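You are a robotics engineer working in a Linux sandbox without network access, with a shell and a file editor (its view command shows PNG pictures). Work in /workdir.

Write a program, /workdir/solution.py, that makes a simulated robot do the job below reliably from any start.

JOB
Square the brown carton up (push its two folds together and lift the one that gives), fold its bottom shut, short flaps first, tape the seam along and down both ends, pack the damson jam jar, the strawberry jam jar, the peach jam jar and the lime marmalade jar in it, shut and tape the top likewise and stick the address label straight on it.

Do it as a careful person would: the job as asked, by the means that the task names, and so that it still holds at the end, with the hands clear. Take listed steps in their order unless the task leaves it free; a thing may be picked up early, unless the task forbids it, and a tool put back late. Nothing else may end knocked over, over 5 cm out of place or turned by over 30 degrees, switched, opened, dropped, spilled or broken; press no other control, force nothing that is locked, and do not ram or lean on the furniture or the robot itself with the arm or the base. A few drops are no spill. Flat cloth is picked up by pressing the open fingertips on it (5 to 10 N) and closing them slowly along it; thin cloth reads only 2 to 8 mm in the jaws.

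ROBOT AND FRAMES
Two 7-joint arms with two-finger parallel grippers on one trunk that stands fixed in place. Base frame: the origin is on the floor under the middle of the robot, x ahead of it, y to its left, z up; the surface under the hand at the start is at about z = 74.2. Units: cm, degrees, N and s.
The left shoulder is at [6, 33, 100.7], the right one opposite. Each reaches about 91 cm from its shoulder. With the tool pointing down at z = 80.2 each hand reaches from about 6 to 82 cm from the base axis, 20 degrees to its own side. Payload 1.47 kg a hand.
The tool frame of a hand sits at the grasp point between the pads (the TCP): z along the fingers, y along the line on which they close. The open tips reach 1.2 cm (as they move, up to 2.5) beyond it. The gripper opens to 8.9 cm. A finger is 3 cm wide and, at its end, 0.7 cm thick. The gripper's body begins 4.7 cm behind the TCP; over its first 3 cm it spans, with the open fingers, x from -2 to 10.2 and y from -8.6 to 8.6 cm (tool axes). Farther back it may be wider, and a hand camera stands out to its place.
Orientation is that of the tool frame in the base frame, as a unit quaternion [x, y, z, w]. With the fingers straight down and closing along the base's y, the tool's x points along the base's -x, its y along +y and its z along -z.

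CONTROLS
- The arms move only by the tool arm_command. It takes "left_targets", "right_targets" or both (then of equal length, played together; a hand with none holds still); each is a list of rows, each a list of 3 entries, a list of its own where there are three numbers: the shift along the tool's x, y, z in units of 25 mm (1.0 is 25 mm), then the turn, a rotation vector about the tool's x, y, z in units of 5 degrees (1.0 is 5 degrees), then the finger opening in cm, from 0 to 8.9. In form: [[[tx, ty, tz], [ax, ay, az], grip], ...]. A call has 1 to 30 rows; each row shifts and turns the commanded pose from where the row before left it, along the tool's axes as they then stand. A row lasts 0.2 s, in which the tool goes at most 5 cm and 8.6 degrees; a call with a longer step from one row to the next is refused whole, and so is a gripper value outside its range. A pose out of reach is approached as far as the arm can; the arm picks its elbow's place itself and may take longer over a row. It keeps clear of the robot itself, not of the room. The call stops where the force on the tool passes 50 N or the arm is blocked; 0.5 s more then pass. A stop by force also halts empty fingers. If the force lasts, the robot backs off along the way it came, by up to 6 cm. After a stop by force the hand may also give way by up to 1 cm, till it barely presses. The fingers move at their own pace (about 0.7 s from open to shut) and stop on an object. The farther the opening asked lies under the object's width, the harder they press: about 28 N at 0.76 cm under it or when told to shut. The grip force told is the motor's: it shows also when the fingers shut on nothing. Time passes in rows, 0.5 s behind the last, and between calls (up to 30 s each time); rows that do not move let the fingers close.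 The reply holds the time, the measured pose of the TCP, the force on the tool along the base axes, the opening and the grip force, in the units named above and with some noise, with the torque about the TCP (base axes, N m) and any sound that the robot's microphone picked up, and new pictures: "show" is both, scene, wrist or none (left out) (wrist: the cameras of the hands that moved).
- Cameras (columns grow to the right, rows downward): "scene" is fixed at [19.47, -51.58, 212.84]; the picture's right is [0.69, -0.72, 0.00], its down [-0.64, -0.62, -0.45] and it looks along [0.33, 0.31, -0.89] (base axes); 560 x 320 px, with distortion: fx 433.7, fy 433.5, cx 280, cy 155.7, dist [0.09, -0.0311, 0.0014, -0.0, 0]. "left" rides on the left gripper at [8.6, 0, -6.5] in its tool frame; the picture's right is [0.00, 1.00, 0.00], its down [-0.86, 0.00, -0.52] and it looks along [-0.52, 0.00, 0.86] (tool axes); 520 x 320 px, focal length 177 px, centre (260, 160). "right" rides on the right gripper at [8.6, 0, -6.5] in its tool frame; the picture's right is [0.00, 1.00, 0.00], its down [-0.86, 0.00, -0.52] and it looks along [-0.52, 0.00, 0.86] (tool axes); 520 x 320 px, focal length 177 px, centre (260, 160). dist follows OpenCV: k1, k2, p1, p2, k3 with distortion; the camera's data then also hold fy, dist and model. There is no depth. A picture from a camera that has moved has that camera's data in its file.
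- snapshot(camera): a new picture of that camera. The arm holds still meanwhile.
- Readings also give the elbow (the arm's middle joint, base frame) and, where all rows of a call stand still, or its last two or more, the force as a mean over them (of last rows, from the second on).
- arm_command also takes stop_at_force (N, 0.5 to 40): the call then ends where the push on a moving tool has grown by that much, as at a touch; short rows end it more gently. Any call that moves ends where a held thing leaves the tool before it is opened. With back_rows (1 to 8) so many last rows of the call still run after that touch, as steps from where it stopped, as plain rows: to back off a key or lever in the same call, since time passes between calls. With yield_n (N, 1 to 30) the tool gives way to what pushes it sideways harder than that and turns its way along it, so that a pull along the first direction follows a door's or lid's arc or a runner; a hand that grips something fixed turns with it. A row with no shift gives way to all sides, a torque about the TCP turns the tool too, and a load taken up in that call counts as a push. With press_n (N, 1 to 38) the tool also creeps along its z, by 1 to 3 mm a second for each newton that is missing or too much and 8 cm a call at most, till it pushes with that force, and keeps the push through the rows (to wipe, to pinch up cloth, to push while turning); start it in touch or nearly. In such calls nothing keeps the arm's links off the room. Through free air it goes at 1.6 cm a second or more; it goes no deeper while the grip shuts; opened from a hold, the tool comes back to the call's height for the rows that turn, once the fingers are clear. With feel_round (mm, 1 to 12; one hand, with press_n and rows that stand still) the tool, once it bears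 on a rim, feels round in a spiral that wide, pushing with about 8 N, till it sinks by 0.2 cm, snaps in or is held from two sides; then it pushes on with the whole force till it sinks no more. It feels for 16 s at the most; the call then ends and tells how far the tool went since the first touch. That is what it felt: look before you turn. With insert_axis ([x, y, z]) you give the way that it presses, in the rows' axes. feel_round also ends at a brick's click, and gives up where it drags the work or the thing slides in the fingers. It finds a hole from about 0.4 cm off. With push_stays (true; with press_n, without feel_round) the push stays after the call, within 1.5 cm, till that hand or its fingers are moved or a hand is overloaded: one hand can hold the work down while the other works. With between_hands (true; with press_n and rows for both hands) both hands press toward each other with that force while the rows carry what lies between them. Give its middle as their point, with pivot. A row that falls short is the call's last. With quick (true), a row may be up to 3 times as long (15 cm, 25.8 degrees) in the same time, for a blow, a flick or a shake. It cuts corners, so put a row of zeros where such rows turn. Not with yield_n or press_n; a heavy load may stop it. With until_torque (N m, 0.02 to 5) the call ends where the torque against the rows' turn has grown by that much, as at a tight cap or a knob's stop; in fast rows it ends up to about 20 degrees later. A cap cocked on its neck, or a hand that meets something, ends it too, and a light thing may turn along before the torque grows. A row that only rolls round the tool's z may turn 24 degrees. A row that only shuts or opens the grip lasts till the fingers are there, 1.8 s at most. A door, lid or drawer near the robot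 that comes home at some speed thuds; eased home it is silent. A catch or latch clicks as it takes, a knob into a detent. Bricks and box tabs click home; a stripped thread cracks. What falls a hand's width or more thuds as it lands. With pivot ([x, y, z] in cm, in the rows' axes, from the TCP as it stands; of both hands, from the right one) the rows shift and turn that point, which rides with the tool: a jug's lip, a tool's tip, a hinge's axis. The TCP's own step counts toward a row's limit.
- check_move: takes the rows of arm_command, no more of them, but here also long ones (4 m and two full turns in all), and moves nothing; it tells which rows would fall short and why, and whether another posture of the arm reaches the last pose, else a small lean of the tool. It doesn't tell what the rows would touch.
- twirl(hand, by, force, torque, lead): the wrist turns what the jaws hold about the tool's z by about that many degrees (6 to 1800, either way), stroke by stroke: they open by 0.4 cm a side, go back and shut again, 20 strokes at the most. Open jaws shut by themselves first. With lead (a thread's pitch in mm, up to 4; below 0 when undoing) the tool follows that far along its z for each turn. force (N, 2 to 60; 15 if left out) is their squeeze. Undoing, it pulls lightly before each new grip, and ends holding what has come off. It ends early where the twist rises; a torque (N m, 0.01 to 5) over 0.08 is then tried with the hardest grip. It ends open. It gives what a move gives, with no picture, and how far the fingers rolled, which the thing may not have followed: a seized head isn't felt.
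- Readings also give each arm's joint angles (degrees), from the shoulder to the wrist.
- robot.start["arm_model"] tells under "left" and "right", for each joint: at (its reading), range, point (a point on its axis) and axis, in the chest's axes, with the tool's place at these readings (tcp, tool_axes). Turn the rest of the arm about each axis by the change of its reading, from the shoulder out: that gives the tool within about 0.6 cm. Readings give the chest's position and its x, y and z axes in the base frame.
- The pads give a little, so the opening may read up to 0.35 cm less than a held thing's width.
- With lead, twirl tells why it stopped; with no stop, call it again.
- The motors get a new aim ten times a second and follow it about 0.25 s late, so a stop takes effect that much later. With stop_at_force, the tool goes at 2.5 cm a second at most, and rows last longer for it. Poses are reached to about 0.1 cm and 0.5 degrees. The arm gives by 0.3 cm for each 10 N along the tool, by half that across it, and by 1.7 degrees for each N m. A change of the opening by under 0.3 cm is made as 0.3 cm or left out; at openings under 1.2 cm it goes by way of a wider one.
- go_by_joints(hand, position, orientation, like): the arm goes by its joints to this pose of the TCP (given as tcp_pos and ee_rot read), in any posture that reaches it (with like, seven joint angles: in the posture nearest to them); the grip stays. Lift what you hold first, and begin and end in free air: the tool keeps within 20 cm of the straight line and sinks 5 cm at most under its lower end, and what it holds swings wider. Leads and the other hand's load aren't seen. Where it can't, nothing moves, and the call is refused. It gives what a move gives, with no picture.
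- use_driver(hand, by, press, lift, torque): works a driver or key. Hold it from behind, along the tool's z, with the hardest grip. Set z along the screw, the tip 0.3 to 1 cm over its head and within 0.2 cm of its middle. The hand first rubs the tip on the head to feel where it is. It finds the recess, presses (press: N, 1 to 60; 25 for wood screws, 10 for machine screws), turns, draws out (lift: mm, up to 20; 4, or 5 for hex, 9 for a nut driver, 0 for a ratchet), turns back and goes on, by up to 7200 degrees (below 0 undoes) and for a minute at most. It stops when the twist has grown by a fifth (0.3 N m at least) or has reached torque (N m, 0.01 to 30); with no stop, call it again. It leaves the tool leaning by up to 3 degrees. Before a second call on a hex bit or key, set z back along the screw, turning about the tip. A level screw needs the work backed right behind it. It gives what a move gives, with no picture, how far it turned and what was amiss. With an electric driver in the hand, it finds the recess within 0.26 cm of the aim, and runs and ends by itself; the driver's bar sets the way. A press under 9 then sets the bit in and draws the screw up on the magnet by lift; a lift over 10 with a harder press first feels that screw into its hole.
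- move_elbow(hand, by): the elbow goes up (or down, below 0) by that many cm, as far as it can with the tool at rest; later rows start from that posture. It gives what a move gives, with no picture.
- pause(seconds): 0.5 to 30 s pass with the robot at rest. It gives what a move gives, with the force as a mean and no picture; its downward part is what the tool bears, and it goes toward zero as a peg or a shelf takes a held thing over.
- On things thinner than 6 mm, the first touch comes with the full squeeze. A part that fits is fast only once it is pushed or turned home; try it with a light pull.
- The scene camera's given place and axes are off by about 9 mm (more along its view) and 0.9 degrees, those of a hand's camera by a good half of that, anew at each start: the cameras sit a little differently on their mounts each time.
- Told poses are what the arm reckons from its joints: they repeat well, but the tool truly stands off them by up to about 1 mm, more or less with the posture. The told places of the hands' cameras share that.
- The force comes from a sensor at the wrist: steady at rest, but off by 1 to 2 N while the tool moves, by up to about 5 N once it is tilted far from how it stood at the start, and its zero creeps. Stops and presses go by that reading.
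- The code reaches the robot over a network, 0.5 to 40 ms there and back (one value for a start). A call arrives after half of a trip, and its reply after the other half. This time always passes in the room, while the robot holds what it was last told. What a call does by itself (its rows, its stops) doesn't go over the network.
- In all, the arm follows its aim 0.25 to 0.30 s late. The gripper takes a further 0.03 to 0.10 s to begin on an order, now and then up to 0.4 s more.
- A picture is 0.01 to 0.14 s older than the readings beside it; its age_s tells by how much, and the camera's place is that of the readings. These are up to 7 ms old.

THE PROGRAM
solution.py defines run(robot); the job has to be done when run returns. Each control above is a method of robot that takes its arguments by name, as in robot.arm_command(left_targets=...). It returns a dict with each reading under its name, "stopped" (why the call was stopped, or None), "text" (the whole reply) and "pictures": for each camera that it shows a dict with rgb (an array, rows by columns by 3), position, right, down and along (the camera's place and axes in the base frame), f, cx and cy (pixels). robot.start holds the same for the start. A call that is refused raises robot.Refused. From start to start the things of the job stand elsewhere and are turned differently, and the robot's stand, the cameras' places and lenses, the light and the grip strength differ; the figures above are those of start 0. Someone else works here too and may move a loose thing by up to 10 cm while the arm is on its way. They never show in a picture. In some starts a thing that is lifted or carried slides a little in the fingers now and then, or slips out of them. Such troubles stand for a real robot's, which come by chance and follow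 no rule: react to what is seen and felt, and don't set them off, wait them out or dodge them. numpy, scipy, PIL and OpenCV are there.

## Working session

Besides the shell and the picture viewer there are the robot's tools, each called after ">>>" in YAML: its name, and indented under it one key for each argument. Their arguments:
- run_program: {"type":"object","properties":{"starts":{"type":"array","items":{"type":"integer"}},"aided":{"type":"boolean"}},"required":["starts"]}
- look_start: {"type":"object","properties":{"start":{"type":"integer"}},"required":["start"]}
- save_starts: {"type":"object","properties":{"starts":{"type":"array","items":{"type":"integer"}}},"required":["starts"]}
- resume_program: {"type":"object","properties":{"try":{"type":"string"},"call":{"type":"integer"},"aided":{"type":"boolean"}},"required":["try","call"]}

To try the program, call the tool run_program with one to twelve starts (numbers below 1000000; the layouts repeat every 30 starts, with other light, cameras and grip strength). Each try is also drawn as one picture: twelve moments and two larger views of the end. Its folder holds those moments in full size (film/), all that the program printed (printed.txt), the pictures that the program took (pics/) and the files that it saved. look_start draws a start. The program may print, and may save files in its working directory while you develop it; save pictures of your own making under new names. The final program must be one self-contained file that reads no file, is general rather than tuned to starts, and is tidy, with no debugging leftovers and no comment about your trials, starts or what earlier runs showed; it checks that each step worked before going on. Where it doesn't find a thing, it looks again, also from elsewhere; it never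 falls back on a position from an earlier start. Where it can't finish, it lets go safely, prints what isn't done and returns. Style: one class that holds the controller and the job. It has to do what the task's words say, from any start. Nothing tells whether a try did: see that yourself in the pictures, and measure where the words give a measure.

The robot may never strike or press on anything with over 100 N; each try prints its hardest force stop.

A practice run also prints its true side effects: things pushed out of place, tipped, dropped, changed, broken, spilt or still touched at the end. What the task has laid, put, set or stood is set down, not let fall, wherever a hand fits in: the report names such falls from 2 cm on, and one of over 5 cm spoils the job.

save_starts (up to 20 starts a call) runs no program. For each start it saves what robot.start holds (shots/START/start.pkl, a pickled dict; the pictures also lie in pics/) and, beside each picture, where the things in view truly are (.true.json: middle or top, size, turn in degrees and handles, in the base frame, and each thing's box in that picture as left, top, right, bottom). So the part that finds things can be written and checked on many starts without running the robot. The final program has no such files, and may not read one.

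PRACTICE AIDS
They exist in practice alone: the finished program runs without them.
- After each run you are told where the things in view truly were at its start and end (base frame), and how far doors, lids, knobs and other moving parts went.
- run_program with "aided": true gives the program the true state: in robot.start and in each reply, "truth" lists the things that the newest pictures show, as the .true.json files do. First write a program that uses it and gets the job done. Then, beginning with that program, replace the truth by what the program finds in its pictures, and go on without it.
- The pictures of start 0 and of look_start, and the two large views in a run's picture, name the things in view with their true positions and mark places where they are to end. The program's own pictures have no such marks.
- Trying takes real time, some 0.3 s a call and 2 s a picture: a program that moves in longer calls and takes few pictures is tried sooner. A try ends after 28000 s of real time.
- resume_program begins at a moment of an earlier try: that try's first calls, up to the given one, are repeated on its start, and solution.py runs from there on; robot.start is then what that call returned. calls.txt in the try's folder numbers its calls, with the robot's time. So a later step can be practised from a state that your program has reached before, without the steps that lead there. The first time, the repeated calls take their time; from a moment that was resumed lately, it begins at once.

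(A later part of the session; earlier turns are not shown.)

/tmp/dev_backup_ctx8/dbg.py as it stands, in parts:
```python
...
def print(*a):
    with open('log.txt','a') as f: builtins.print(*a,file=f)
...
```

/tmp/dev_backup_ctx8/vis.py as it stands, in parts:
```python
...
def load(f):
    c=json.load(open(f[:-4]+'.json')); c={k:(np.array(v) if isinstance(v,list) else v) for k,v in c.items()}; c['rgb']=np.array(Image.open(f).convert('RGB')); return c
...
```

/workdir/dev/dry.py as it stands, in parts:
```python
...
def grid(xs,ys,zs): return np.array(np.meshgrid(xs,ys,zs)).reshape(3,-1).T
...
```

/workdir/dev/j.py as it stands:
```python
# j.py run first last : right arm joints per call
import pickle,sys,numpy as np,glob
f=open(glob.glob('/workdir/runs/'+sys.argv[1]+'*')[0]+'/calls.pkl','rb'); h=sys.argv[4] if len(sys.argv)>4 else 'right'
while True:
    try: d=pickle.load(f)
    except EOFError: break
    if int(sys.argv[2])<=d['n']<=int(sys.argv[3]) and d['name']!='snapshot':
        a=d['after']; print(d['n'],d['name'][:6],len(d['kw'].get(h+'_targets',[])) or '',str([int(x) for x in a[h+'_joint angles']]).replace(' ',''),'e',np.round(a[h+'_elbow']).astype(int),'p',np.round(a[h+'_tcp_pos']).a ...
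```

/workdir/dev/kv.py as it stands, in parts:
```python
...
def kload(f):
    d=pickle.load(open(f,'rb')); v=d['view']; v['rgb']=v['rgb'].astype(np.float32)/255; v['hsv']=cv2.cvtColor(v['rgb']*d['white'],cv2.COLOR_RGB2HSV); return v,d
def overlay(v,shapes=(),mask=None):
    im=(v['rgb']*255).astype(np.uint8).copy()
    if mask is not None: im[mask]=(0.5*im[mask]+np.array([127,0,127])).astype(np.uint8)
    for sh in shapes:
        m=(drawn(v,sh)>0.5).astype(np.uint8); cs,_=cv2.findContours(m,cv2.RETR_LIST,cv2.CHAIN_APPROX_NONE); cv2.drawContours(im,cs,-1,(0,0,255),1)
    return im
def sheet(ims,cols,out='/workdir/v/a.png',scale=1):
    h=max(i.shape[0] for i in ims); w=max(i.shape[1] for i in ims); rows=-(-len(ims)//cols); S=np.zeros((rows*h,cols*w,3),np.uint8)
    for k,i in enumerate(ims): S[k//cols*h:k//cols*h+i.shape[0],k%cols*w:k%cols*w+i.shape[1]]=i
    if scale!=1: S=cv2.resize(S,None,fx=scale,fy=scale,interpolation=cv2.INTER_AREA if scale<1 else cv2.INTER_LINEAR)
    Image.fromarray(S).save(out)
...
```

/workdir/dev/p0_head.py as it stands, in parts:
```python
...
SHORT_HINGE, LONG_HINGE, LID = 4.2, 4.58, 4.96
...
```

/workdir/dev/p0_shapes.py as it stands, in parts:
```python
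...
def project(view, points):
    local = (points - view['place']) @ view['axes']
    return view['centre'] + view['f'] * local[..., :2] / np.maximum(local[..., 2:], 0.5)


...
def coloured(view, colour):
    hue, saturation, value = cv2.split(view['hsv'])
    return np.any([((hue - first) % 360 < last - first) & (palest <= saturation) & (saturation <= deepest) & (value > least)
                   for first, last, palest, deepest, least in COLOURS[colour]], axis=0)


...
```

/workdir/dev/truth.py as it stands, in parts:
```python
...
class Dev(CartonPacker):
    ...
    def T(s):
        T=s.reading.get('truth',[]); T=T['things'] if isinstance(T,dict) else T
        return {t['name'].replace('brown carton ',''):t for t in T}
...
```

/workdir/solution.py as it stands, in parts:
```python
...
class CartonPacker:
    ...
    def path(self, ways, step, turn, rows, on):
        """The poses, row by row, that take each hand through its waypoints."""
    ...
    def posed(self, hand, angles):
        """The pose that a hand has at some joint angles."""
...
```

```bash
cd /workdir && awk '$1>=76 && $1<=92 || /^ /' runs/065_start88/log.txt | cut -c1-200 | tail -22; for s in 61 66 72 73 75 79 80; do echo == $s; grep -A1 -E "short released" runs/065_start$s/log.txt | grep -v released | grep -v '^--'| cut -c1-200;  grep -E "shorts held|far flap|near flap" runs/065_start$s/log.txt | sed -E 's/ \[[-0-9,]+\]//g' | cut -c1-200; done
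```

```text
      baw=88.8 bat=0.0 babo=0.0 rbo=-0.0 lw=91.2 lbo=0.0 lt=0.0 ft=0.1 | bc[-0.9,0.1,-0.3] baw[-1.2,0.0,14.0] lw[-11.2,-0.1,6.8] -92.0
      true [64.7,-35.6,81.6] -92.3 wall 91.2
      rw=89.8 lw=89.8 lbo=0.0 rbo=-0.0 rt=-0.0 lt=0.0 baw=90.3 babo=0.0 bat=0.3 | bc[-0.0,-7.2,0.0] rw[10.2,0.0,0.0] lw[-10.1,0.0,0.0] baw[0.1,7.1,0.0] -90.0
78 carton fit on flaps [ 63.19 -29.64 -89.84   0.64   0.     0.05] 0.95
      true [63.1,-29.9,85.8] -89.4 wall 89.4
78 carton fit lying [ 63.49 -29.57 -98.27   0.13  -0.     0.07] 0.63
78 carton fit lying [ 63.12 -29.64 -92.16  -0.27   0.     0.1 ] 0.65
78 carton fit lying [ 63.2  -29.5  -93.29   0.96   0.     0.11] 0.65
78 DONE standing it bottom up L[-65.6,-24.9,23.7] F[-0.1,0.4,0.2] w0.0 [-8,-29,2,119,0,90,-6] R[0.2,-8.2,24.6] F[0.5,-0.4,0.2] w8.9 [-1,-14,5,114,0,59,3]
80 pinched L[-65.6,-24.9,23.7] F[0.0,0.4,0.0] w0.0 [-8,-29,2,119,0,90,-6] R[-0.1,-7.1,7.6] F[0.2,-0.1,0.7] w0.4 [-4,6,9,110,-1,62,94]
85 carton fit on flaps [ 64.97 -30.57 -50.25  -7.12   0.     0.04] 0.97
      true [64.8,-30.8,85.8] -50.2 wall 84.1
86 short ready L[-13.4,0.1,9.0] F[-0.2,-0.2,0.0] w0.0 [28,28,19,98,-17,15,7] R[13.4,1.1,9.0] F[-0.0,-0.6,-0.2] w0.0 [-10,38,2,65,8,68,38]
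87 short over L[-5.8,0.1,4.5] F[1.3,0.3,3.1] w0.0 [33,46,16,76,-18,18,6] R[5.3,1.3,4.0] F[-3.4,-1.2,7.7] w0.0 [-8,26,5,92,7,52,42]
90 short released L[-14.4,6.0,17.2] F[-0.3,-0.4,-0.2] w0.0 [15,23,28,93,-7,26,-6] R[6.5,1.1,13.8] F[-0.0,-0.6,0.0] w0.0 [-8,25,4,77,6,69,44]
      rbo=62.0 babo=0.0 fbo=0.1 lbo=60.0 rw=90.3 baw=89.7 lw=90.3 rt=-0.0 bat=0.3 | bc[-1.4,-7.5,0.0] rw[8.8,-0.3,0.0] baw[-1.5,6.9,0.0] lw[-11.6,-0.4,0.0] -50.0
      fbo=1.2 lbo=61.4 lw=87.5 babo=-1.4 rbo=61.8 baw=92.5 lt=1.3 ft=7.1 | bc[-2.3,-2.7,0.0] lw[-14.5,-2.0,0.0] baw[-9.7,9.7,0.0] -17.0
== 61
      rbo=66.1 babo=0.0 fbo=-0.1 rw=89.2 lbo=60.8 baw=90.8 lw=89.2 rt=-0.0 bat=0.9 | bc[-1.1,-7.3,0.0] rw[9.0,0.1,0.0] baw[-1.2,7.1,0.0] lw[-11.3,-0.3,0.0] -40.0
      rt=53.7 ft=-29.8 bat=-33.8 lt=51.7 rw=89.0 baw=91.0 rbo=89.7 lw=89.0 fbo=90.0 | bc[-0.3,6.6,-0.3] djj[-4.7,3.0,-1.2] sjj[4.5,2.7,-1.2] pjj[-5.1,-3.2,-1.2] lmj[4.9,-3.2,-1.2] rw[10.0,-0.7,-0.3] b
73 shorts held L[-13.1,7.2,13.2] F[2.0,0.7,-0.1] w4.0 R[0.1,-2.4,4.3] F[1.2,1.3,3.7] w7.6
76 far flap L[-7.0,3.0,7.5] F[3.3,1.4,1.3] w0.4 R[-0.1,-2.4,4.1] F[-0.5,-1.0,0.7] w7.6
79 near flap L[-7.2,3.7,7.3] F[0.8,7.3,0.3] w0.4 R[-1.7,-2.6,7.3] F[-0.1,-8.3,11.5] w0.0
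321 shorts held L[-13.2,11.2,12.1] F[1.7,0.5,0.8] w4.0 R[0.0,-2.4,4.3] F[-0.1,1.7,5.4] w7.4
324 far flap L[-7.0,3.0,7.4] F[1.0,-4.2,1.3] w0.4 R[-0.1,-2.4,4.2] F[-0.2,2.6,3.7] w7.4
327 near flap L[-7.0,3.3,7.3] F[3.8,0.5,1.1] w0.4 R[-1.8,-2.4,6.8] F[0.6,0.0,5.4] w0.0
== 66
      rbo=63.1 babo=0.0 fbo=-0.2 rw=89.6 lbo=62.5 baw=90.4 lw=89.6 rt=-0.0 bat=0.9 | bc[-0.8,-7.1,0.0] rw[9.4,0.1,0.0] baw[-0.7,7.2,0.0] lw[-11.0,0.0,0.0] -33.0
      rt=53.6 ft=-27.1 bat=-34.0 lt=51.8 rw=89.1 baw=90.9 rbo=89.7 lw=89.1 fbo=90.0 | bc[-0.0,7.1,-0.3] djj[-4.3,2.9,-1.2] sjj[4.5,3.0,-1.2] pjj[5.1,-3.3,-1.2] lmj[-4.9,-3.5,-1.2] rw[10.3,-0.0,-0.3] b
73 shorts held L[-13.2,7.2,13.1] F[-0.1,0.8,-0.1] w4.0 R[0.0,-2.3,4.3] F[0.1,0.3,3.3] w7.6
76 far flap L[-7.0,3.0,7.4] F[0.5,2.9,2.0] w0.4 R[0.0,-2.4,4.1] F[-0.5,-0.8,2.8] w7.7
79 near flap L[-7.0,3.4,7.4] F[0.3,5.3,1.5] w0.4 R[-1.9,-2.6,6.8] F[-0.2,-4.7,3.3] w0.0
361 shorts held L[-13.1,11.2,11.9] F[0.1,0.3,-0.3] w4.0 R[0.0,-2.4,4.4] F[0.0,0.0,4.1] w7.7
364 far flap L[-7.0,3.0,7.5] F[1.3,1.5,-1.7] w0.4 R[-0.0,-2.4,4.3] F[-0.7,0.1,1.5] w7.6
367 near flap L[-7.1,3.1,7.4] F[-1.0,4.1,-4.4] w0.4 R[-2.0,-2.4,6.7] F[-0.6,-3.8,2.7] w0.0
== 72
      rbo=62.6 babo=0.0 fbo=-0.4 rw=89.5 lbo=62.3 baw=90.5 lw=89.5 rt=-0.0 bat=1.3 | bc[-0.6,-7.4,0.0] rw[9.5,-0.2,0.0] baw[-0.6,7.1,0.0] lw[-10.8,-0.2,0.0] -39.0
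85 shorts held L[-13.2,7.2,13.0] F[0.5,0.2,0.0] w4.0 R[0.0,-2.4,4.2] F[-0.4,-0.2,3.3] w7.6
88 far flap L[-7.0,3.0,7.4] F[1.4,0.5,1.1] w0.4 R[-0.0,-2.4,4.2] F[-0.2,-0.5,2.7] w7.7
91 near flap L[-7.1,3.5,7.4] F[0.3,4.0,0.5] w0.4 R[-1.9,-2.5,6.8] F[-0.1,-4.3,3.1] w0.0
== 73
      rbo=64.3 babo=0.0 fbo=0.2 rw=90.2 lbo=60.6 baw=89.8 lw=90.2 rt=-0.0 bat=0.9 | bc[-0.7,-7.2,0.0] rw[9.4,0.1,0.0] baw[-0.8,7.2,0.0] lw[-11.0,-0.1,0.0] -43.0
      rt=53.7 ft=-27.2 bat=-33.9 lt=52.4 rw=89.3 baw=90.7 rbo=89.7 lw=89.3 fbo=90.0 | bc[0.0,7.3,-0.3] djj[-4.4,2.9,-1.2] sjj[4.8,2.5,-1.2] pjj[-4.2,-2.8,-1.2] lmj[5.0,-3.4,-1.2] rw[10.3,0.0,-0.3] baw
79 shorts held L[-13.1,7.3,13.2] F[-0.0,-0.3,-0.4] w4.0 R[0.1,-2.4,4.3] F[0.2,0.3,3.8] w7.5
82 far flap L[-7.0,3.1,7.5] F[-0.2,1.8,0.1] w0.3 R[0.1,-2.5,4.2] F[-0.5,-2.0,3.6] w7.6
85 near flap L[-7.1,3.4,7.3] F[-0.1,4.5,-0.4] w0.3 R[-2.0,-2.5,6.8] F[-0.1,-4.7,3.4] w0.0
368 shorts held L[-13.3,11.2,12.0] F[0.3,-0.5,-1.1] w4.0 R[0.0,-2.3,4.4] F[0.2,-0.6,4.6] w7.5
371 far flap L[-7.0,3.1,7.5] F[-2.8,1.4,-3.9] w0.3 R[0.1,-2.4,4.3] F[0.1,-2.0,4.1] w7.5
374 near flap L[-7.0,3.1,7.4] F[-1.2,2.4,-5.3] w0.3 R[-2.0,-2.4,6.7] F[-0.8,-4.6,4.0] w0.0
== 75
      rbo=64.1 babo=0.0 fbo=-0.0 rw=89.7 lbo=60.2 baw=90.3 lw=89.7 rt=-0.0 bat=0.7 | bc[-0.8,-7.4,0.0] rw[9.5,-0.3,0.0] baw[-0.6,7.0,0.0] lw[-10.9,-0.2,0.0] -46.0
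      rt=53.4 ft=-27.2 bat=-33.9 lt=50.8 rw=88.9 baw=91.1 rbo=89.7 lw=88.9 fbo=90.0 | bc[-0.0,7.0,-0.3] djj[-4.9,2.7,-1.2] sjj[-4.9,-3.8,-1.2] pjj[4.9,2.4,-1.2] lmj[5.0,-3.9,-1.2] rw[10.3,-0.1,-0.3] b
79 shorts held L[-13.1,7.1,13.1] F[0.1,0.2,-0.6] w4.0 R[-0.0,-2.4,4.3] F[-0.4,0.1,3.4] w7.6
82 far flap L[-7.0,3.0,7.4] F[-0.3,0.6,0.3] w0.4 R[-0.0,-2.4,4.2] F[-0.8,-0.7,3.3] w7.6
85 near flap L[-7.1,3.5,7.4] F[-0.9,3.0,0.0] w0.4 R[-1.9,-2.5,6.7] F[-0.6,-3.3,5.0] w0.0
342 shorts held L[-13.2,11.1,11.9] F[-0.2,0.3,0.3] w4.0 R[0.0,-2.4,4.2] F[-0.3,-0.6,4.3] w7.3
345 far flap L[-7.0,3.1,7.4] F[-0.5,-2.1,-1.9] w0.4 R[-0.0,-2.4,4.1] F[-0.7,1.3,3.1] w7.3
348 near flap L[-7.0,3.2,7.3] F[-1.0,3.0,-3.6] w0.4 R[-2.0,-2.4,6.8] F[-0.2,-3.2,4.2] w0.0
== 79
      rbo=60.7 babo=-1.0 fbo=-0.3 lbo=59.2 rw=92.2 baw=87.8 lw=92.2 rt=-0.0 bat=1.3 | bc[-0.8,-7.4,0.0] rw[8.9,0.2,0.0] baw[-1.9,7.0,0.0] lw[-11.5,-0.5,0.0] -39.0
      rt=52.9 ft=-27.4 bat=-33.3 lt=51.0 rw=90.3 baw=89.7 lw=90.3 rbo=89.7 fbo=90.0 | bc[-0.0,7.3,-0.3] djj[-4.2,2.8,-1.2] sjj[4.5,3.3,-1.2] pjj[4.9,-2.7,-1.2] lmj[-4.9,-2.8,-1.2] rw[10.2,0.1,-0.3] ba
75 shorts held L[-13.2,7.4,13.2] F[0.2,0.4,0.0] w4.0 R[0.0,-2.4,4.3] F[0.6,0.5,3.2] w7.6
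78 far flap L[-7.0,3.1,7.5] F[1.3,2.0,2.0] w0.3 R[-0.0,-2.5,4.2] F[-0.7,-0.5,1.3] w7.6
81 near flap L[-7.2,3.6,7.4] F[-0.1,5.2,0.6] w0.3 R[-1.7,-2.5,7.4] F[1.2,-5.1,9.1] w0.0
401 shorts held L[-13.2,11.2,12.1] F[0.2,0.3,0.4] w4.0 R[0.1,-2.3,4.5] F[-0.2,-0.6,3.4] w7.5
404 far flap L[-6.9,3.1,7.6] F[-1.9,2.4,-2.6] w0.3 R[0.1,-2.4,4.3] F[0.7,-0.8,1.4] w7.5
407 near flap L[-7.0,3.2,7.4] F[-0.7,4.4,-4.3] w0.3 R[-2.0,-2.4,6.8] F[-1.4,-3.5,2.1] w0.0
== 80
      rbo=65.0 babo=0.0 fbo=0.1 rw=91.4 lbo=62.0 baw=88.6 lw=91.4 rt=-0.0 bat=1.1 | bc[-1.2,-7.3,0.0] rw[8.8,-0.1,0.0] baw[-1.6,7.0,0.0] lw[-11.6,-0.2,0.0] -47.0
      rt=53.7 ft=-27.3 bat=-33.6 lt=50.7 rw=88.6 baw=91.4 rbo=89.7 lw=88.6 fbo=90.0 | bc[-0.2,6.9,-0.3] djj[-4.5,2.2,-1.2] sjj[4.1,2.1,-1.2] pjj[-4.5,-3.6,-1.2] lmj[4.4,-3.9,-1.2] rw[10.2,-0.2,-0.3] b
73 shorts held L[-13.1,7.2,13.1] F[0.3,0.4,-0.3] w4.0 R[0.0,-2.4,4.4] F[-0.2,-0.8,2.9] w7.6
76 far flap L[-7.0,3.0,7.4] F[2.0,0.9,0.5] w0.4 R[0.0,-2.4,4.3] F[-1.0,-0.5,1.7] w7.6
79 near flap L[-7.1,3.7,7.3] F[-0.6,6.6,0.0] w0.4 R[-1.7,-2.6,7.3] F[-1.1,-7.9,11.3] w0.0
387 shorts held L[-13.2,11.1,12.0] F[-0.2,0.1,-1.2] w4.0 R[0.1,-2.4,4.4] F[-0.3,-0.4,4.4] w7.4
390 far flap L[-7.0,3.1,7.4] F[-2.4,-3.0,0.4] w0.4 R[-0.0,-2.4,4.2] F[-0.3,0.7,1.8] w7.5
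393 near flap L[-7.0,3.2,7.4] F[-0.4,1.3,-1.5] w0.4 R[-1.9,-2.4,6.8] F[-0.4,-2.0,4.0] w0.0
```

```bash
cd /workdir && python3 dev/j.py 065_start72 160 182 right | cut -c1-220; python3 dev/j.py 065_start79 100 115 right | cut -c1-220;  python3 dev/j.py 065_start79 490 510 right | cut -c1-220
```

```text
160 move_e  [-5,-50,52,161,-5,0,165] e [-14 -27 122] p [ 40  -5 105] F [-3  2 -4] 
161 arm_co 3 [-5,-49,52,161,-5,0,165] e [-14 -27 122] p [ 40  -5 104] F [-4  3 -4] 
162 arm_co 5 [-7,-49,58,162,4,-3,159] e [-14 -26 122] p [ 40  -5 103] F [-4  4 -3] 
163 arm_co 5 [-10,-49,61,163,5,-5,161] e [-13 -25 122] p [ 40  -5 101] F [-4  3 -4] 
164 arm_co 5 [-12,-48,65,164,6,-8,162] e [-13 -24 122] p [ 40  -5 100] F [-4  4 -3] 
165 arm_co 4 [-15,-48,69,165,6,-11,164] e [-13 -23 121] p [40 -5 98] F [-4  3 -4] 
166 move_e  [-16,-10,86,151,80,-42,87] e [  3 -26 130] p [40 -5 98] F [-3  2 -4] 
167 arm_co 6 [-2,-19,66,151,85,-26,82] e [ -2 -28 129] p [ 42  -6 100] F [-3  2 -4] 
168 arm_co 4 [0,-20,60,147,95,-21,70] e [ -2 -28 129] p [ 42  -7 100] F [-8  5  0] 
169 arm_co 3 [5,-19,51,143,105,-20,57] e [ -1 -30 129] p [ 43  -7 101] F [-9  6  2] 
170 arm_co 3 [13,-17,40,139,114,-20,45] e [  0 -31 130] p [ 43  -7 102] F [-8  6  1] 
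171 arm_co 3 [22,-15,29,135,124,-21,33] e [  2 -32 130] p [ 44  -8 102] F [-9  6  2] 
172 arm_co 8 [6,-18,59,144,104,-26,64] e [ -1 -29 129] p [ 40  -5 101] F [ 0  0 -4] 
174 arm_co  [6,-18,58,144,104,-27,64] e [ -1 -29 129] p [ 40  -5 101] F [ 0  0 -4] 
175 arm_co 5 [34,-15,18,106,143,-46,0] e [  3 -33 130] p [ 42  -7 119] F [ 0  0 -5] 
176 go_by_  [34,-15,18,106,143,-46,0] e [  2 -33 130] p [ 42  -7 119] F [ 0  0 -4] 
179 go_by_  [26,-11,12,104,116,-27,22] e [  5 -32 130] p [ 56 -12 128] F [ 0  0 -4] 
181 arm_co  [26,-11,13,104,116,-27,22] e [  5 -32 130] p [ 56 -12 127] F [ 0  0 -4] 
182 arm_co  [26,-11,13,104,116,-27,22] e [  5 -32 130] p [ 56 -12 128] F [ 0  0 -4] 
101 go_by_  [-39,35,30,70,-15,68,-10] e [ 24 -44 122] p [ 69 -54  99] F [ 1  0 -1] 
102 arm_co 5 [-56,42,40,107,-10,2,-29] e [ 21 -50 120] p [ 72 -54  85] F [ 1  0 -1] 
104 arm_co 1 [-53,46,36,107,-11,-2,-29] e [ 23 -51 118] p [ 71 -54  82] F [0 0 0] 
105 arm_co 1 [-51,51,33,106,-12,-6,-30] e [ 24 -51 115] p [ 71 -53  77] F [ 1  0 -1] 
106 arm_co 1 [-51,51,33,106,-12,-6,-30] e [ 24 -51 115] p [ 71 -53  77] F [2 0 0] 
107 arm_co 7 [-37,35,28,70,-14,68,-11] e [ 24 -44 122] p [ 69 -54  99] F [ 1  0 -5] 
110 go_by_  [-18,17,13,86,9,49,42] e [ 19 -36 127] p [ 73 -38 108] F [ 0  1 -5] 
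111 go_by_  [-10,12,14,88,31,30,93] e [ 17 -34 128] p [ 76 -26 120] F [ 0  0 -5] 
112 arm_co 6 [-13,40,12,48,31,67,113] e [ 28 -37 120] p [ 80 -29 114] F [ 0  0 -5] 
114 arm_co 9 [-13,34,13,71,36,52,104] e [ 27 -37 122] p [ 79 -28 104] F [ 0  0 -5] 
115 arm_co 4 [-13,32,13,75,36,50,103] e [ 26 -36 123] p [ 78 -27 104] F [ 2 -1 -4] 
490 arm_co 3 [-106,-6,150,146,40,-29,114] e [ 11 -26 129] p [52 -6 95] F [-7  6 -1] 
491 arm_co 3 [-108,-4,149,145,38,-26,116] e [ 11 -27 130] p [53 -7 95] F [-7  6  1] 
492 arm_co 8 [-98,-12,151,145,52,-37,110] e [ 10 -23 128] p [49 -4 94] F [ 0  0 -5] 
494 arm_co  [-98,-12,151,144,53,-37,110] e [ 10 -23 128] p [49 -4 94] F [ 0  0 -5] 
495 arm_co 5 [-85,6,139,114,112,-37,29] e [  9 -32 130] p [ 52  -6 112] F [ 0  0 -5] 
496 go_by_  [-85,6,139,114,111,-37,29] e [  9 -32 130] p [ 52  -6 112] F [ 0  0 -5] 
499 go_by_  [-60,6,101,111,91,-22,45] e [ 11 -32 130] p [ 62  -9 117] F [ 0  0 -5] 
500 go_by_  [-39,2,65,107,74,-3,61] e [ 12 -32 130] p [ 68 -13 120] F [ 0  0 -5] 
501 go_by_  [1,13,2,96,38,19,89] e [ 18 -32 128] p [ 76 -28 114] F [ 0  0 -5] 
503 go_by_  [-33,19,32,102,33,45,29] e [ 19 -38 127] p [ 69 -29  99] F [ 0  0 -5] 
504 go_by_  [-33,33,21,71,-9,67,-13] e [ 24 -42 123] p [ 69 -53  99] F [ 0  0 -5] 
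505 arm_co 6 [-52,48,35,107,-2,-3,-38] e [ 24 -50 117] p [ 71 -54  79] F [ 0  0 -5] 
506 arm_co 6 [-52,52,36,106,-3,-7,-40] e [ 24 -52 115] p [ 72 -53  77] F [ 1  0 -1] 
507 arm_co 1 [-51,52,35,106,-3,-6,-39] e [ 24 -51 115] p [ 71 -53  77] F [ 0  0 -1] 
508 arm_co 7 [-32,33,20,71,-9,67,-13] e [ 24 -42 122] p [ 69 -53  99] F [ 0  0 -1] 
509 go_by_  [-3,-13,0,102,0,90,-4] e [  4 -33 130] p [ 46 -36 114] F [ 0  0 -1] 
510 arm_co 5 [4,3,10,94,-5,65,16] e [ 13 -32 130] p [ 61 -20 111] F [ 0  0 -1] 
```

```bash
cd /workdir && cat > /tmp/g.py <<'E'
import sys,pickle,glob,numpy as np
sys.path.insert(0,'/workdir')
import solution as S
np.set_printoptions(precision=0,suppress=True,linewidth=200)
st=pickle.load(open('/workdir/shots/12/start.pkl','rb'))
class R: start=st
b=S.CartonPacker(R)
def show(a,c,n=8):
    p0,R0=b.posed('right',a); p1,R1=b.posed('right',c)
    for f in np.linspace(0,1,n+1):
        q=np.add(a,f*np.subtract(c,a)); p,Rr=b.posed('right',q)
        d=p-p0; L=p1-p0; off=np.linalg.norm(d-L*(d@L)/(L@L))
        print('  ',q,p,'off %.1f'%off,'z',np.round(Rr[:,2]*100),'x',np.round(Rr[:,0]*100))
show([34,-15,18,106,143,-46,0],S.WRIST_ROLLED)
print()
show([-85,6,139,114,111,-37,29],[1,13,2,96,38,19,89])
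print()
show([-37,35,28,70,-14,68,-11],[-10,12,14,88,31,30,93],4)
E
python3 /tmp/g.py; python3 dev/j.py 065_start73 168 192 right | cut -c1-220;  python3 dev/j.py 065_start61 408 420 right | cut -c1-220; python3 dev/j.py 065_start61 160 175 right | cut -c1-220;
```

```text
   [ 34. -15.  18. 106. 143. -46.   0.] [ 43.  -7. 119.] off 0.0 z [ 80.  23. -56.] x [-10. -86. -50.]
   [ 30. -13.  16. 106. 129. -36.  12.] [ 50.  -9. 124.] off 4.8 z [ 90.  21. -39.] x [ -7. -80. -60.]
   [ 26. -11.  14. 105. 115. -27.  24.] [ 56. -12. 128.] off 9.0 z [ 95.  22. -24.] x [  1. -75. -66.]
   [ 21.  -9.  11. 104. 101. -18.  36.] [ 61. -14. 131.] off 12.2 z [ 96.  25. -14.] x [  9. -73. -68.]
   [ 17.  -8.   9. 104.  88.  -8.  48.] [ 64. -16. 132.] off 13.8 z [ 95.  30. -10.] x [ 15. -71. -68.]
   [ 13.  -6.   7. 104.  74.   2.  60.] [ 67. -18. 132.] off 13.6 z [ 92.  35. -15.] x [ 17. -72. -68.]
   [  8.  -4.   4. 103.  60.  11.  72.] [ 69. -21. 130.] off 11.3 z [ 89.  37. -25.] x [ 12. -74. -67.]
   [  4.  -2.   2. 102.  46.  20.  84.] [ 70. -25. 126.] off 6.7 z [ 84.  35. -41.] x [  0. -77. -64.]
   [  0.   0.   0. 102.  32.  30.  96.] [ 70. -30. 120.] off 0.0 z [ 76.  26. -59.] x [-18. -80. -58.]

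   [-85.   6. 139. 114. 111. -37.  29.] [ 52.  -5. 113.] off 0.0 z [ 83.  24. -51.] x [ -7. -85. -52.]
   [-74.   7. 122. 112. 102. -30.  36.] [ 57.  -7. 116.] off 3.7 z [ 86.  28. -41.] x [ -4. -78. -62.]
   [-64.   8. 105. 110.  93. -23.  44.] [ 62.  -9. 118.] off 6.3 z [ 88.  32. -34.] x [ -1. -73. -68.]
   [-53.   9.  88. 107.  84. -16.  52.] [ 66. -12. 120.] off 7.7 z [ 89.  34. -30.] x [  2. -69. -72.]
   [-42.  10.  70. 105.  74.  -9.  59.] [ 70. -15. 120.] off 8.0 z [ 89.  36. -29.] x [  3. -68. -73.]
   [-31.  10.  53. 103.  65.  -2.  66.] [ 73. -18. 120.] off 7.2 z [ 88.  36. -31.] x [  2. -69. -73.]
   [-20.  11.  36. 100.  56.   5.  74.] [ 75. -21. 118.] off 5.6 z [ 86.  35. -37.] x [ -1. -71. -70.]
   [-10.  12.  19.  98.  47.  12.  82.] [ 76. -25. 117.] off 3.2 z [ 83.  32. -45.] x [ -7. -76. -65.]
   [ 1. 13.  2. 96. 38. 19. 89.] [ 77. -29. 115.] off 0.0 z [ 80.  25. -55.] x [-15. -80. -58.]

   [-37.  35.  28.  70. -14.  68. -11.] [ 70. -53. 100.] off 0.0 z [ 19.  -0. -98.] x [98.  0. 19.]
   [-30.  29.  24.  74.  -3.  58.  15.] [ 74. -45. 104.] off 2.7 z [ 36.  10. -93.] x [ 86. -43.  29.]
   [-24.  24.  21.  79.   8.  49.  41.] [ 76. -37. 110.] off 3.5 z [ 52.  20. -83.] x [ 58. -80.  17.]
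   [-17.  18.  18.  84.  20.  40.  67.] [ 76. -31. 115.] off 2.5 z [ 65.  28. -71.] x [ 24. -96. -16.]
   [-10.  12.  14.  88.  31.  30.  93.] [ 76. -27. 121.] off 0.0 z [ 76.  34. -55.] x [ -7. -81. -58.]
168 arm_co 3 [-56,34,117,139,82,-52,54] e [ 18 -43 126] p [ 48 -10 102] F [-9  6  2] 
169 arm_co 8 [-47,22,113,145,77,-56,69] e [ 16 -37 128] p [ 44  -7 101] F [ 0 -1 -4] 
171 arm_co  [-46,22,113,145,77,-56,70] e [ 16 -36 129] p [ 44  -7 101] F [ 0  0 -4] 
172 arm_co 5 [-49,32,126,111,98,-70,24] e [ 18 -40 127] p [ 47  -9 119] F [ 0  0 -4] 
173 go_by_  [-49,32,126,111,98,-70,25] e [ 18 -40 127] p [ 47  -9 119] F [ 0 -1 -4] 
175 go_by_  [-29,35,88,89,84,-39,20] e [ 24 -37 125] p [ 69  -8 119] F [-1  0 -4] 
178 arm_co  [-30,35,88,89,84,-39,20] e [ 24 -37 125] p [ 69  -8 119] F [-1  0 -4] 
179 arm_co  [-30,35,88,89,84,-39,20] e [ 24 -37 125] p [ 69  -8 119] F [-1  0 -4] 
180 go_by_  [-30,35,88,89,84,-39,20] e [ 24 -37 125] p [ 69  -8 119] F [-1  0 -4] 
181 arm_co 1 [-30,35,88,89,84,-39,20] e [ 24 -37 125] p [ 69  -8 119] F [-1  0 -4] 
184 go_by_  [-40,35,82,96,68,-15,7] e [ 23 -40 124] p [ 74 -12 118] F [-1  0 -4] 
185 go_by_  [-49,34,75,101,59,8,-11] e [ 21 -43 124] p [ 74 -16 112] F [ 0 -1 -4] 
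186 go_by_  [-44,28,30,81,-11,64,-14] e [ 21 -44 124] p [ 66 -56  99] F [ 0  0 -4] 
187 arm_co 6 [-60,46,40,113,-2,-5,-42] e [ 21 -52 118] p [ 68 -56  80] F [ 0  0 -4] 
188 arm_co 6 [-60,50,40,113,-3,-8,-44] e [ 21 -53 116] p [ 68 -56  77] F [ 0  0 -1] 
189 arm_co 1 [-60,50,39,112,-3,-7,-44] e [ 21 -53 116] p [ 68 -56  77] F [0 0 0] 
190 arm_co 7 [-43,27,28,81,-11,64,-15] e [ 21 -43 124] p [ 66 -56  99] F [0 0 1] 
191 go_by_  [-4,-13,0,102,0,91,-4] e [  4 -33 130] p [ 46 -36 114] F [0 0 0] 
192 arm_co 4 [0,-11,11,110,-2,59,13] e [  5 -32 130] p [ 55 -23 112] F [ 0 -1  0] 
408 arm_co 8 [26,3,39,154,65,-48,102] e [ 10 -27 130] p [41 -5 94] F [ 1  1 -3] 
410 arm_co  [27,4,39,154,65,-49,102] e [ 10 -27 130] p [41 -5 94] F [ 1  1 -3] 
411 arm_co 5 [34,-16,20,122,127,-36,22] e [  2 -33 130] p [ 44  -7 113] F [ 1  1 -4] 
412 go_by_  [34,-16,20,122,127,-36,22] e [  2 -33 130] p [ 44  -7 113] F [ 1  1 -4] 
415 go_by_  [25,-12,15,117,103,-19,40] e [  4 -32 130] p [ 55  -9 121] F [ 1  2 -3] 
416 go_by_  [16,-8,11,111,81,-2,57] e [  7 -32 130] p [ 63 -13 125] F [ 1  1 -4] 
417 go_by_  [-1,0,4,112,43,19,84] e [ 11 -33 130] p [ 69 -28 114] F [ 0  1 -4] 
418 go_by_  [-55,-1,27,116,6,55,-31] e [ 10 -35 130] p [ 51 -56  99] F [ 0  1 -3] 
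419 arm_co 6 [-64,23,38,129,102,10,-136] e [ 16 -45 126] p [ 53 -56  80] F [ 0  1 -3] 
420 arm_co 6 [-62,27,35,127,113,11,-150] e [ 17 -47 125] p [ 53 -56  77] F [0 1 0] 
160 arm_co 3 [9,-30,34,159,31,-6,128] e [ -5 -32 128] p [ 44  -8 102] F [-8  7  3] 
161 arm_co 8 [-2,-39,58,163,35,-8,137] e [-10 -28 125] p [ 40  -5 101] F [ 1  0 -3] 
163 arm_co  [-2,-39,58,163,35,-8,137] e [-10 -28 125] p [ 40  -5 101] F [ 1  0 -3] 
164 arm_co 5 [-2,-49,33,141,25,25,128] e [-13 -29 123] p [ 42  -7 119] F [ 1  1 -3] 
165 go_by_  [-2,-49,34,141,25,25,128] e [-13 -29 123] p [ 42  -7 119] F [ 1  0 -3] 
166 go_by_  [-3,-2,5,104,35,29,91] e [ 10 -33 130] p [ 69 -28 121] F [ 1  0 -3] 
167 go_by_  [-54,-1,26,116,6,55,-31] e [ 10 -35 130] p [ 51 -56  99] F [ 1  0 -4] 
168 arm_co 6 [-57,21,30,129,104,13,-137] e [ 16 -44 126] p [ 53 -56  80] F [ 1  0 -4] 
169 arm_co 6 [-55,25,27,128,113,15,-148] e [ 17 -45 125] p [ 53 -56  77] F [2 0 0] 
170 arm_co 1 [-55,25,28,127,111,13,-146] e [ 18 -45 125] p [ 53 -56  77] F [1 0 1] 
171 arm_co 7 [-51,-1,23,116,5,55,-31] e [ 10 -35 130] p [ 51 -56  99] F [0 0 0] 
172 go_by_  [-4,-13,0,102,0,90,-4] e [  4 -33 130] p [ 46 -36 114] F [1 0 0] 
173 arm_co 4 [1,-17,14,116,-1,60,15] e [  2 -32 130] p [ 51 -21 112] F [0 0 1] 
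175 arm_co 12 [-20,47,0,59,44,99,-64] e [ 30 -42 117] p [ 67 -37  95] F [1 0 0] 
```

```bash
cd /workdir && cat > /tmp/jars.py <<'E'
import sys,pickle,glob,numpy as np,re
for run in sys.argv[1:]:
  for d in sorted(glob.glob('/workdir/runs/'+run+'*')):
    print('==',d); last={}
    for f in sorted(glob.glob(d+'/k*_*.pkl')):
        k=pickle.load(open(f,'rb')); 
        for n,t in k['truth'].items():
            if ' jar' in n or n in('red tape gun','address label','label feeder'):
                c=np.array(t['centre'])
                if n in last and np.linalg.norm(c-last[n][1])>0.8 and c[2]<83 and last[n][1][2]<83 and not (' jar' in n and abs(c[2]-78.0)<0.35): print('  ',n,last[n][0],last[n][1],'->',f[-13:-4],c, round(np.linalg.norm(c-last[n][1]),1))
                last[n]=(f[-13:-4],c)
E
python3 /tmp/jars.py 065; for s in 66:245:270 75:285:305 79:283:305 80:272:305; do IFS=: read a b c <<<$s; echo == $a; awk -v b=$b -v c=$c '$1+0>=b && $1+0<=c' runs/065_start$a/log.txt | grep -vE "carton fit|None 0" | sed -E 's/ \[[-0-9,]+\]//g; s/ L\[[^R]*R\[/ R[/' | cut -c1-150; done
```

```text
== /workdir/runs/065_start61
== /workdir/runs/065_start66
   damson jam jar 253_right [49.4 29.7 77.1] -> 264_right [51.9 21.5 77.1] 8.6
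   strawberry jam jar k284_left [58.9 31.1 77.1] -> 298_right [51.8 27.  77.1] 8.2
   lime marmalade jar k327_left [59.  13.5 77.1] -> 341_right [54.7 12.2 77.1] 4.5
== /workdir/runs/065_start72
== /workdir/runs/065_start73
   peach jam jar k305_left [82.  19.8 77.1] -> 319_right [59.   2.3 77.1] 28.9
   lime marmalade jar k334_left [69.1  6.  77.1] -> 348_right [62.   2.2 77.1] 8.1
== /workdir/runs/065_start75
== /workdir/runs/065_start79
   damson jam jar k264_left [65.  21.2 77.1] -> 278_right [64.2  1.1 77.3] 20.1
   strawberry jam jar 292_right [65.4 10.8 77.1] -> 303_right [72.5 16.8 77.1] 9.3
   strawberry jam jar k309_left [72.5 16.8 77.1] -> 323_right [64.2  7.  77.1] 12.8
   peach jam jar k338_left [74.9 24.1 77.1] -> 352_right [64.3  1.  77.3] 25.4
   lime marmalade jar k367_left [74.5 10.  77.1] -> 381_right [64.   1.1 77.3] 13.8
== /workdir/runs/065_start80
   strawberry jam jar 276_right [58.8 -4.7 77.1] -> 288_right [58.5 -6.  77.1] 1.3
   strawberry jam jar 293_right [58.5 -6.  77.1] -> 304_right [57.8  2.6 77.1] 8.6
   peach jam jar k324_left [66.9 11.2 77.1] -> 338_right [59.1  1.  77.1] 12.8
   lime marmalade jar k353_left [69.8 -2.  77.1] -> 367_right [65.1 -2.  77.1] 4.7
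== /workdir/runs/065_start88
== 66
251 packed 0
251 DONE opening it wide R[-5.7,-3.7,31.0] F[0.0,0.1,-0.2] w8.9
253 fit damson jam jar [49.5  29.67] 0.75
253 fit damson jam jar [49.5  29.67] 0.75
253 fit strawberry jam jar [58.73 31.04] 0.76
253 fit lime marmalade jar [58.66 13.69] 0.82
256 TROUBLE the fingers missed the damson jam jar R[-31.1,32.6,-2.8] F[-0.1,0.4,0.0] w0.0
264 packed 0
266 fit damson jam jar [51.99 21.37] 0.75
266 fit strawberry jam jar [58.83 30.84] 0.86
266 fit peach jam jar [49.2  11.32] 0.8
266 fit lime marmalade jar [58.89 13.56] 0.83
269 fit damson jam jar [52.02 21.44] 0.77
269 fit damson jam jar [52.02 21.44] 0.77
269 fit strawberry jam jar [58.82 30.78] 0.82
269 fit peach jam jar [49.18 10.26] 0.27
269 fit lime marmalade jar [58.79 13.58] 0.86
== 75
290 packed [-4.84  2.87] [-4.82 -3.53] 0
290 DONE packing the strawberry jam jar R[-4.4,-5.0,31.0] F[0.3,-1.3,-0.1] w8.9
292 fit peach jam jar [51.78 -3.22] 0.78
292 fit lime marmalade jar [59.71  0.48] 0.78
295 fit peach jam jar [52.09 -2.69] 0.46
295 TROUBLE the peach jam jar is not where it was R[-21.2,10.4,7.7] F[-0.2,-0.8,0.2] w7.2
303 packed [-4.87  2.8 ] [-4.9  -3.63] 0
305 fit peach jam jar [51.68 -3.19] 0.7
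305 fit lime marmalade jar [59.64  0.49] 0.77
== 79
283 over carton R[-0.5,3.8,17.2] F[0.1,-0.2,-2.9] w5.0
284 jar down R[-4.2,3.8,-1.6] F[0.4,-0.0,-2.2] w5.0
290 packed [-4.    2.62] 0
290 DONE packing the damson jam jar R[-4.7,-4.9,30.9] F[0.3,0.4,-1.4] w8.9
292 fit strawberry jam jar [65.51 10.77] 0.72
292 fit strawberry jam jar [65.51 10.77] 0.72
292 fit peach jam jar [75.06 24.25] 0.86
292 fit lime marmalade jar [74.38 10.12] 0.84
295 TROUBLE the fingers missed the strawberry jam jar R[-22.4,21.8,-2.7] F[0.2,0.1,-1.5] w0.0
303 packed [-4.01  2.45] 0
305 fit strawberry jam jar [72.52 16.67] 0.86
305 fit peach jam jar [74.89 23.96] 0.86
305 fit lime marmalade jar [74.33 10.07] 0.9
== 80
274 packed [-4.2   2.76] 0
274 DONE packing the damson jam jar R[-4.0,-4.9,31.0] F[-0.1,-0.1,0.2] w8.9
276 fit strawberry jam jar [59.12 -4.7 ] 0.79
276 fit strawberry jam jar [59.12 -4.7 ] 0.79
276 fit peach jam jar [67.04 10.9 ] 0.77
276 fit lime marmalade jar [69.83 -2.07] 0.81
279 jar gripped R[-18.7,12.4,-2.7] F[-0.3,-0.6,0.7] w5.0
280 TROUBLE the strawberry jam jar slipped out of the fingers R[-18.7,12.5,6.7] F[-0.5,-0.4,0.7] w0.0
288 packed [-4.23  2.46] 0
290 fit strawberry jam jar [58.58 -6.06] 0.74
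290 fit peach jam jar [66.92 10.99] 0.86
290 fit lime marmalade jar [69.67 -1.95] 0.89
293 fit strawberry jam jar [58.76 -5.93] 0.78
293 fit strawberry jam jar [58.76 -5.93] 0.78
293 fit peach jam jar [67.   10.85] 0.78
293 fit lime marmalade jar [69.76 -2.06] 0.82
296 TROUBLE the fingers missed the strawberry jam jar R[-18.4,11.0,-2.7] F[-0.1,-0.4,0.1] w0.0
304 packed [-4.27  2.73] 0
```

```bash
cd /workdir && cat dev/kv.py && ls runs/065_start75/k29* runs/065_start75/k30*
```

```text
# offline helpers for saved views
import glob,pickle,sys
exec(''.join(open(f).read() for f in sorted(glob.glob('/workdir/dev/p[0-9]_*.py'))))
from PIL import Image
np.set_printoptions(precision=2,suppress=True,linewidth=200)
def kload(f):
    d=pickle.load(open(f,'rb')); v=d['view']; v['rgb']=v['rgb'].astype(np.float32)/255; v['hsv']=cv2.cvtColor(v['rgb']*d['white'],cv2.COLOR_RGB2HSV); return v,d
def overlay(v,shapes=(),mask=None):
    im=(v['rgb']*255).astype(np.uint8).copy()
    if mask is not None: im[mask]=(0.5*im[mask]+np.array([127,0,127])).astype(np.uint8)
    for sh in shapes:
        m=(drawn(v,sh)>0.5).astype(np.uint8); cs,_=cv2.findContours(m,cv2.RETR_LIST,cv2.CHAIN_APPROX_NONE); cv2.drawContours(im,cs,-1,(0,0,255),1)
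    return im
def sheet(ims,cols,out='/workdir/v/a.png',scale=1):
    h=max(i.shape[0] for i in ims); w=max(i.shape[1] for i in ims); rows=-(-len(ims)//cols); S=np.zeros((rows*h,cols*w,3),np.uint8)
    for k,i in enumerate(ims): S[k//cols*h:k//cols*h+i.shape[0],k%cols*w:k%cols*w+i.shape[1]]=i
    if scale!=1: S=cv2.resize(S,None,fx=scale,fy=scale,interpolation=cv2.INTER_AREA if scale<1 else cv2.INTER_LINEAR)
    Image.fromarray(S).save(out)
class Off(CartonPacker):
    def __init__(s,d=None):
        if d: s.mat=d['mat']; s.middle,s.u,s.stance,s.leans=d['box']; s.v=np.cross(Z,s.u); s.jars={}; s.packed=[]; s.gun=d.get('gun')
    def mark(s,tag,*v): print('  ',tag,*[np.round(x,2) if x is not None and not isinstance(x,str) else x for x in v])
runs/065_start75/k290_right.pkl
runs/065_start75/k292_left.pkl
runs/065_start75/k295_right.pkl
runs/065_start75/k303_right.pkl
runs/065_start75/k305_left.pkl
runs/065_start75/k308_right.pkl
```

```bash
cd /workdir && cat > /tmp/a.py <<'E'
exec(open('/workdir/dev/kv.py').read())
ims=[]
for f in ('k295_right','k308_right'):
    v,d=kload('/workdir/runs/065_start75/'+f+'.pkl'); ims+=[overlay(v),overlay(v,mask=coloured(v,'peach jam jar'))]
    c=np.array(d['truth']['peach jam jar']['centre']); x,y=project(v,c+3.1*Z).astype(int); print(v['hsv'][y-6:y+7:3,x-12:x+13:6].reshape(-1,3).T, d['white'])
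sheet(ims,2)
E
python3 /tmp/a.py
```

```text
[[28.59 29.36 28.56 28.75 28.75 28.41 28.59 28.78 28.75 28.72 28.44 28.78 28.53 28.28 28.72 28.23 28.78 28.31 28.47 28.66 28.16 28.38 28.13 28.28 28.24]
 [ 0.62  0.61  0.61  0.6   0.6   0.62  0.61  0.61  0.6   0.59  0.63  0.61  0.6   0.59  0.59  0.62  0.61  0.59  0.58  0.58  0.61  0.61  0.6   0.59  0.58]
 [ 0.97  0.97  0.97  0.97  0.97  0.97  0.97  0.97  0.97  0.97  0.97  0.97  0.97  0.97  0.97  0.97  0.97  0.97  0.97  0.97  0.97  0.97  0.97  0.97  0.97]] [0.97 1.   1.03]
[[26.24 26.24 25.96 25.74 25.8  25.8  25.71 25.8  26.12 25.58 26.24 25.71 25.65 25.58 25.96 25.87 25.71 25.8  25.58 25.74 25.64 25.87 25.65 25.42 25.51]
 [ 0.64  0.64  0.63  0.63  0.63  0.63  0.65  0.64  0.63  0.63  0.65  0.65  0.64  0.63  0.63  0.65  0.65  0.63  0.63  0.63  0.64  0.64  0.64  0.63  0.62]
 [ 0.97  0.97  0.97  0.97  0.97  0.97  0.97  0.97  0.97  0.97  0.97  0.97  0.97  0.97  0.97  0.97  0.97  0.97  0.97  0.97  0.97  0.97  0.97  0.97  0.97]] [0.97 1.   1.03]
```

View /workdir/v/a.png

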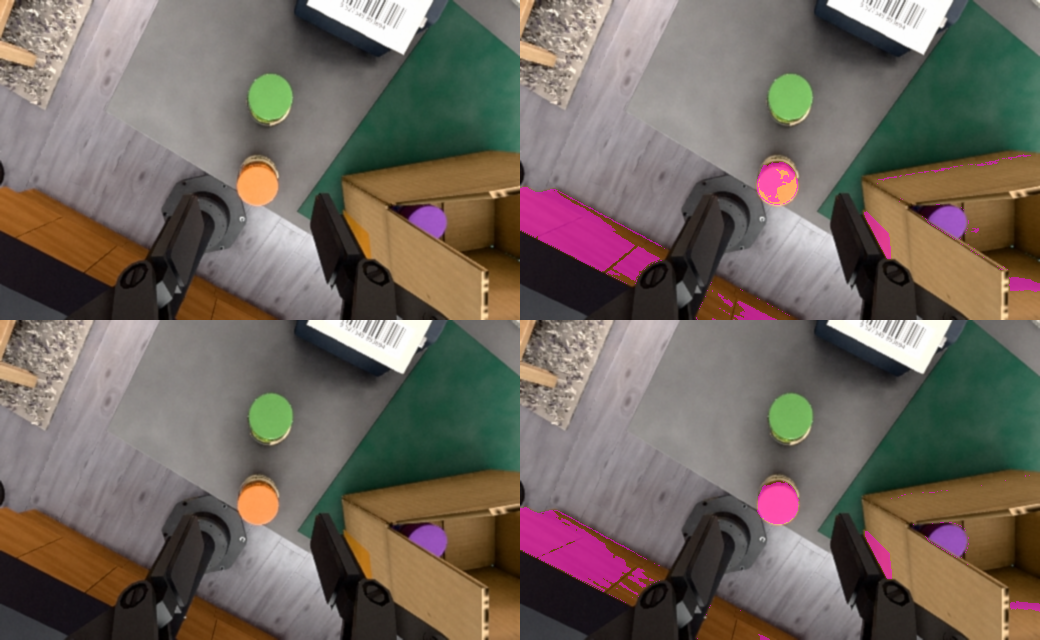

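```bash
cd /workdir && cat > /tmp/a.py <<'E'
exec(open('/workdir/dev/kv.py').read())
import matplotlib; matplotlib.use('Agg'); import matplotlib.pyplot as plt
P=[];C=[];Tp=[];S=[]
for f in sorted(glob.glob('/workdir/runs/06[35]*/k*.pkl')):
    v,d=kload(f); T=d['truth']
    if (d['white']==1).all(): continue
    def samp(p,r=1):
        if ((p-v['place'])@v['axes'][:,2])<3: return None
        x,y=project(v,p).astype(int)
        if 3<x<517 and 3<y<317 and v['clear'][y-2:y+3,x-2:x+3].all(): return np.median(v['hsv'][y-r:y+r+1,x-r:x+r+1].reshape(-1,3),0)
    for nm,L in(('peach jam jar',P),('strawberry jam jar',S)):
      if nm in T:
        c=np.array(T[nm]['centre'])
        if c[2]<78.3 and v['place'][2]>90:
            s=samp(c+3.1*Z)
            if s is not None: L.append([*s,c[2]>77.6])
    mid,u,st,le=d['box']; vv=np.cross(Z,u)
    if st=='upright' and le[1].min()==90 or st=='on flaps' and le[0].min()==90:
        if d['hand']=='right' and np.linalg.norm((v['place']-mid)[:2])<8:
            for t,L in((0,Tp),(5.8,C),(-5.8,C)):
                s=samp(mid+LID*Z+t*vv-8*u)
                if s is not None: L.append(s)
    if st=='flat' and d['hand']=='right' and np.linalg.norm((v['place']-mid)[:2])<8:
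        s=samp(mid+3*u+2*vv)
        if s is not None: C.append(s)
fig,ax=plt.subplots(1,2,figsize=(12,5))
for L,c,m in((P,'r','o'),(C,'k','x'),(Tp,'b','+'),(S,'m','.')):
    L=np.array(L); h=(L[:,0]+60)%360-60
    ax[0].scatter(h,L[:,1],c=c,marker=m,s=14); ax[1].scatter(h,L[:,2],c=c,marker=m,s=14)
for a in ax: a.set_xlim(-15,60); a.grid()
plt.tight_layout(); plt.savefig('/workdir/v/a.png',dpi=90)
E
python3 /tmp/a.py
```

```text
Traceback (most recent call last):
  File "/tmp/a.py", line 2, in <module>
    import matplotlib; matplotlib.use('Agg'); import matplotlib.pyplot as plt
    ^^^^^^^^^^^^^^^^^
ModuleNotFoundError: No module named 'matplotlib'
```

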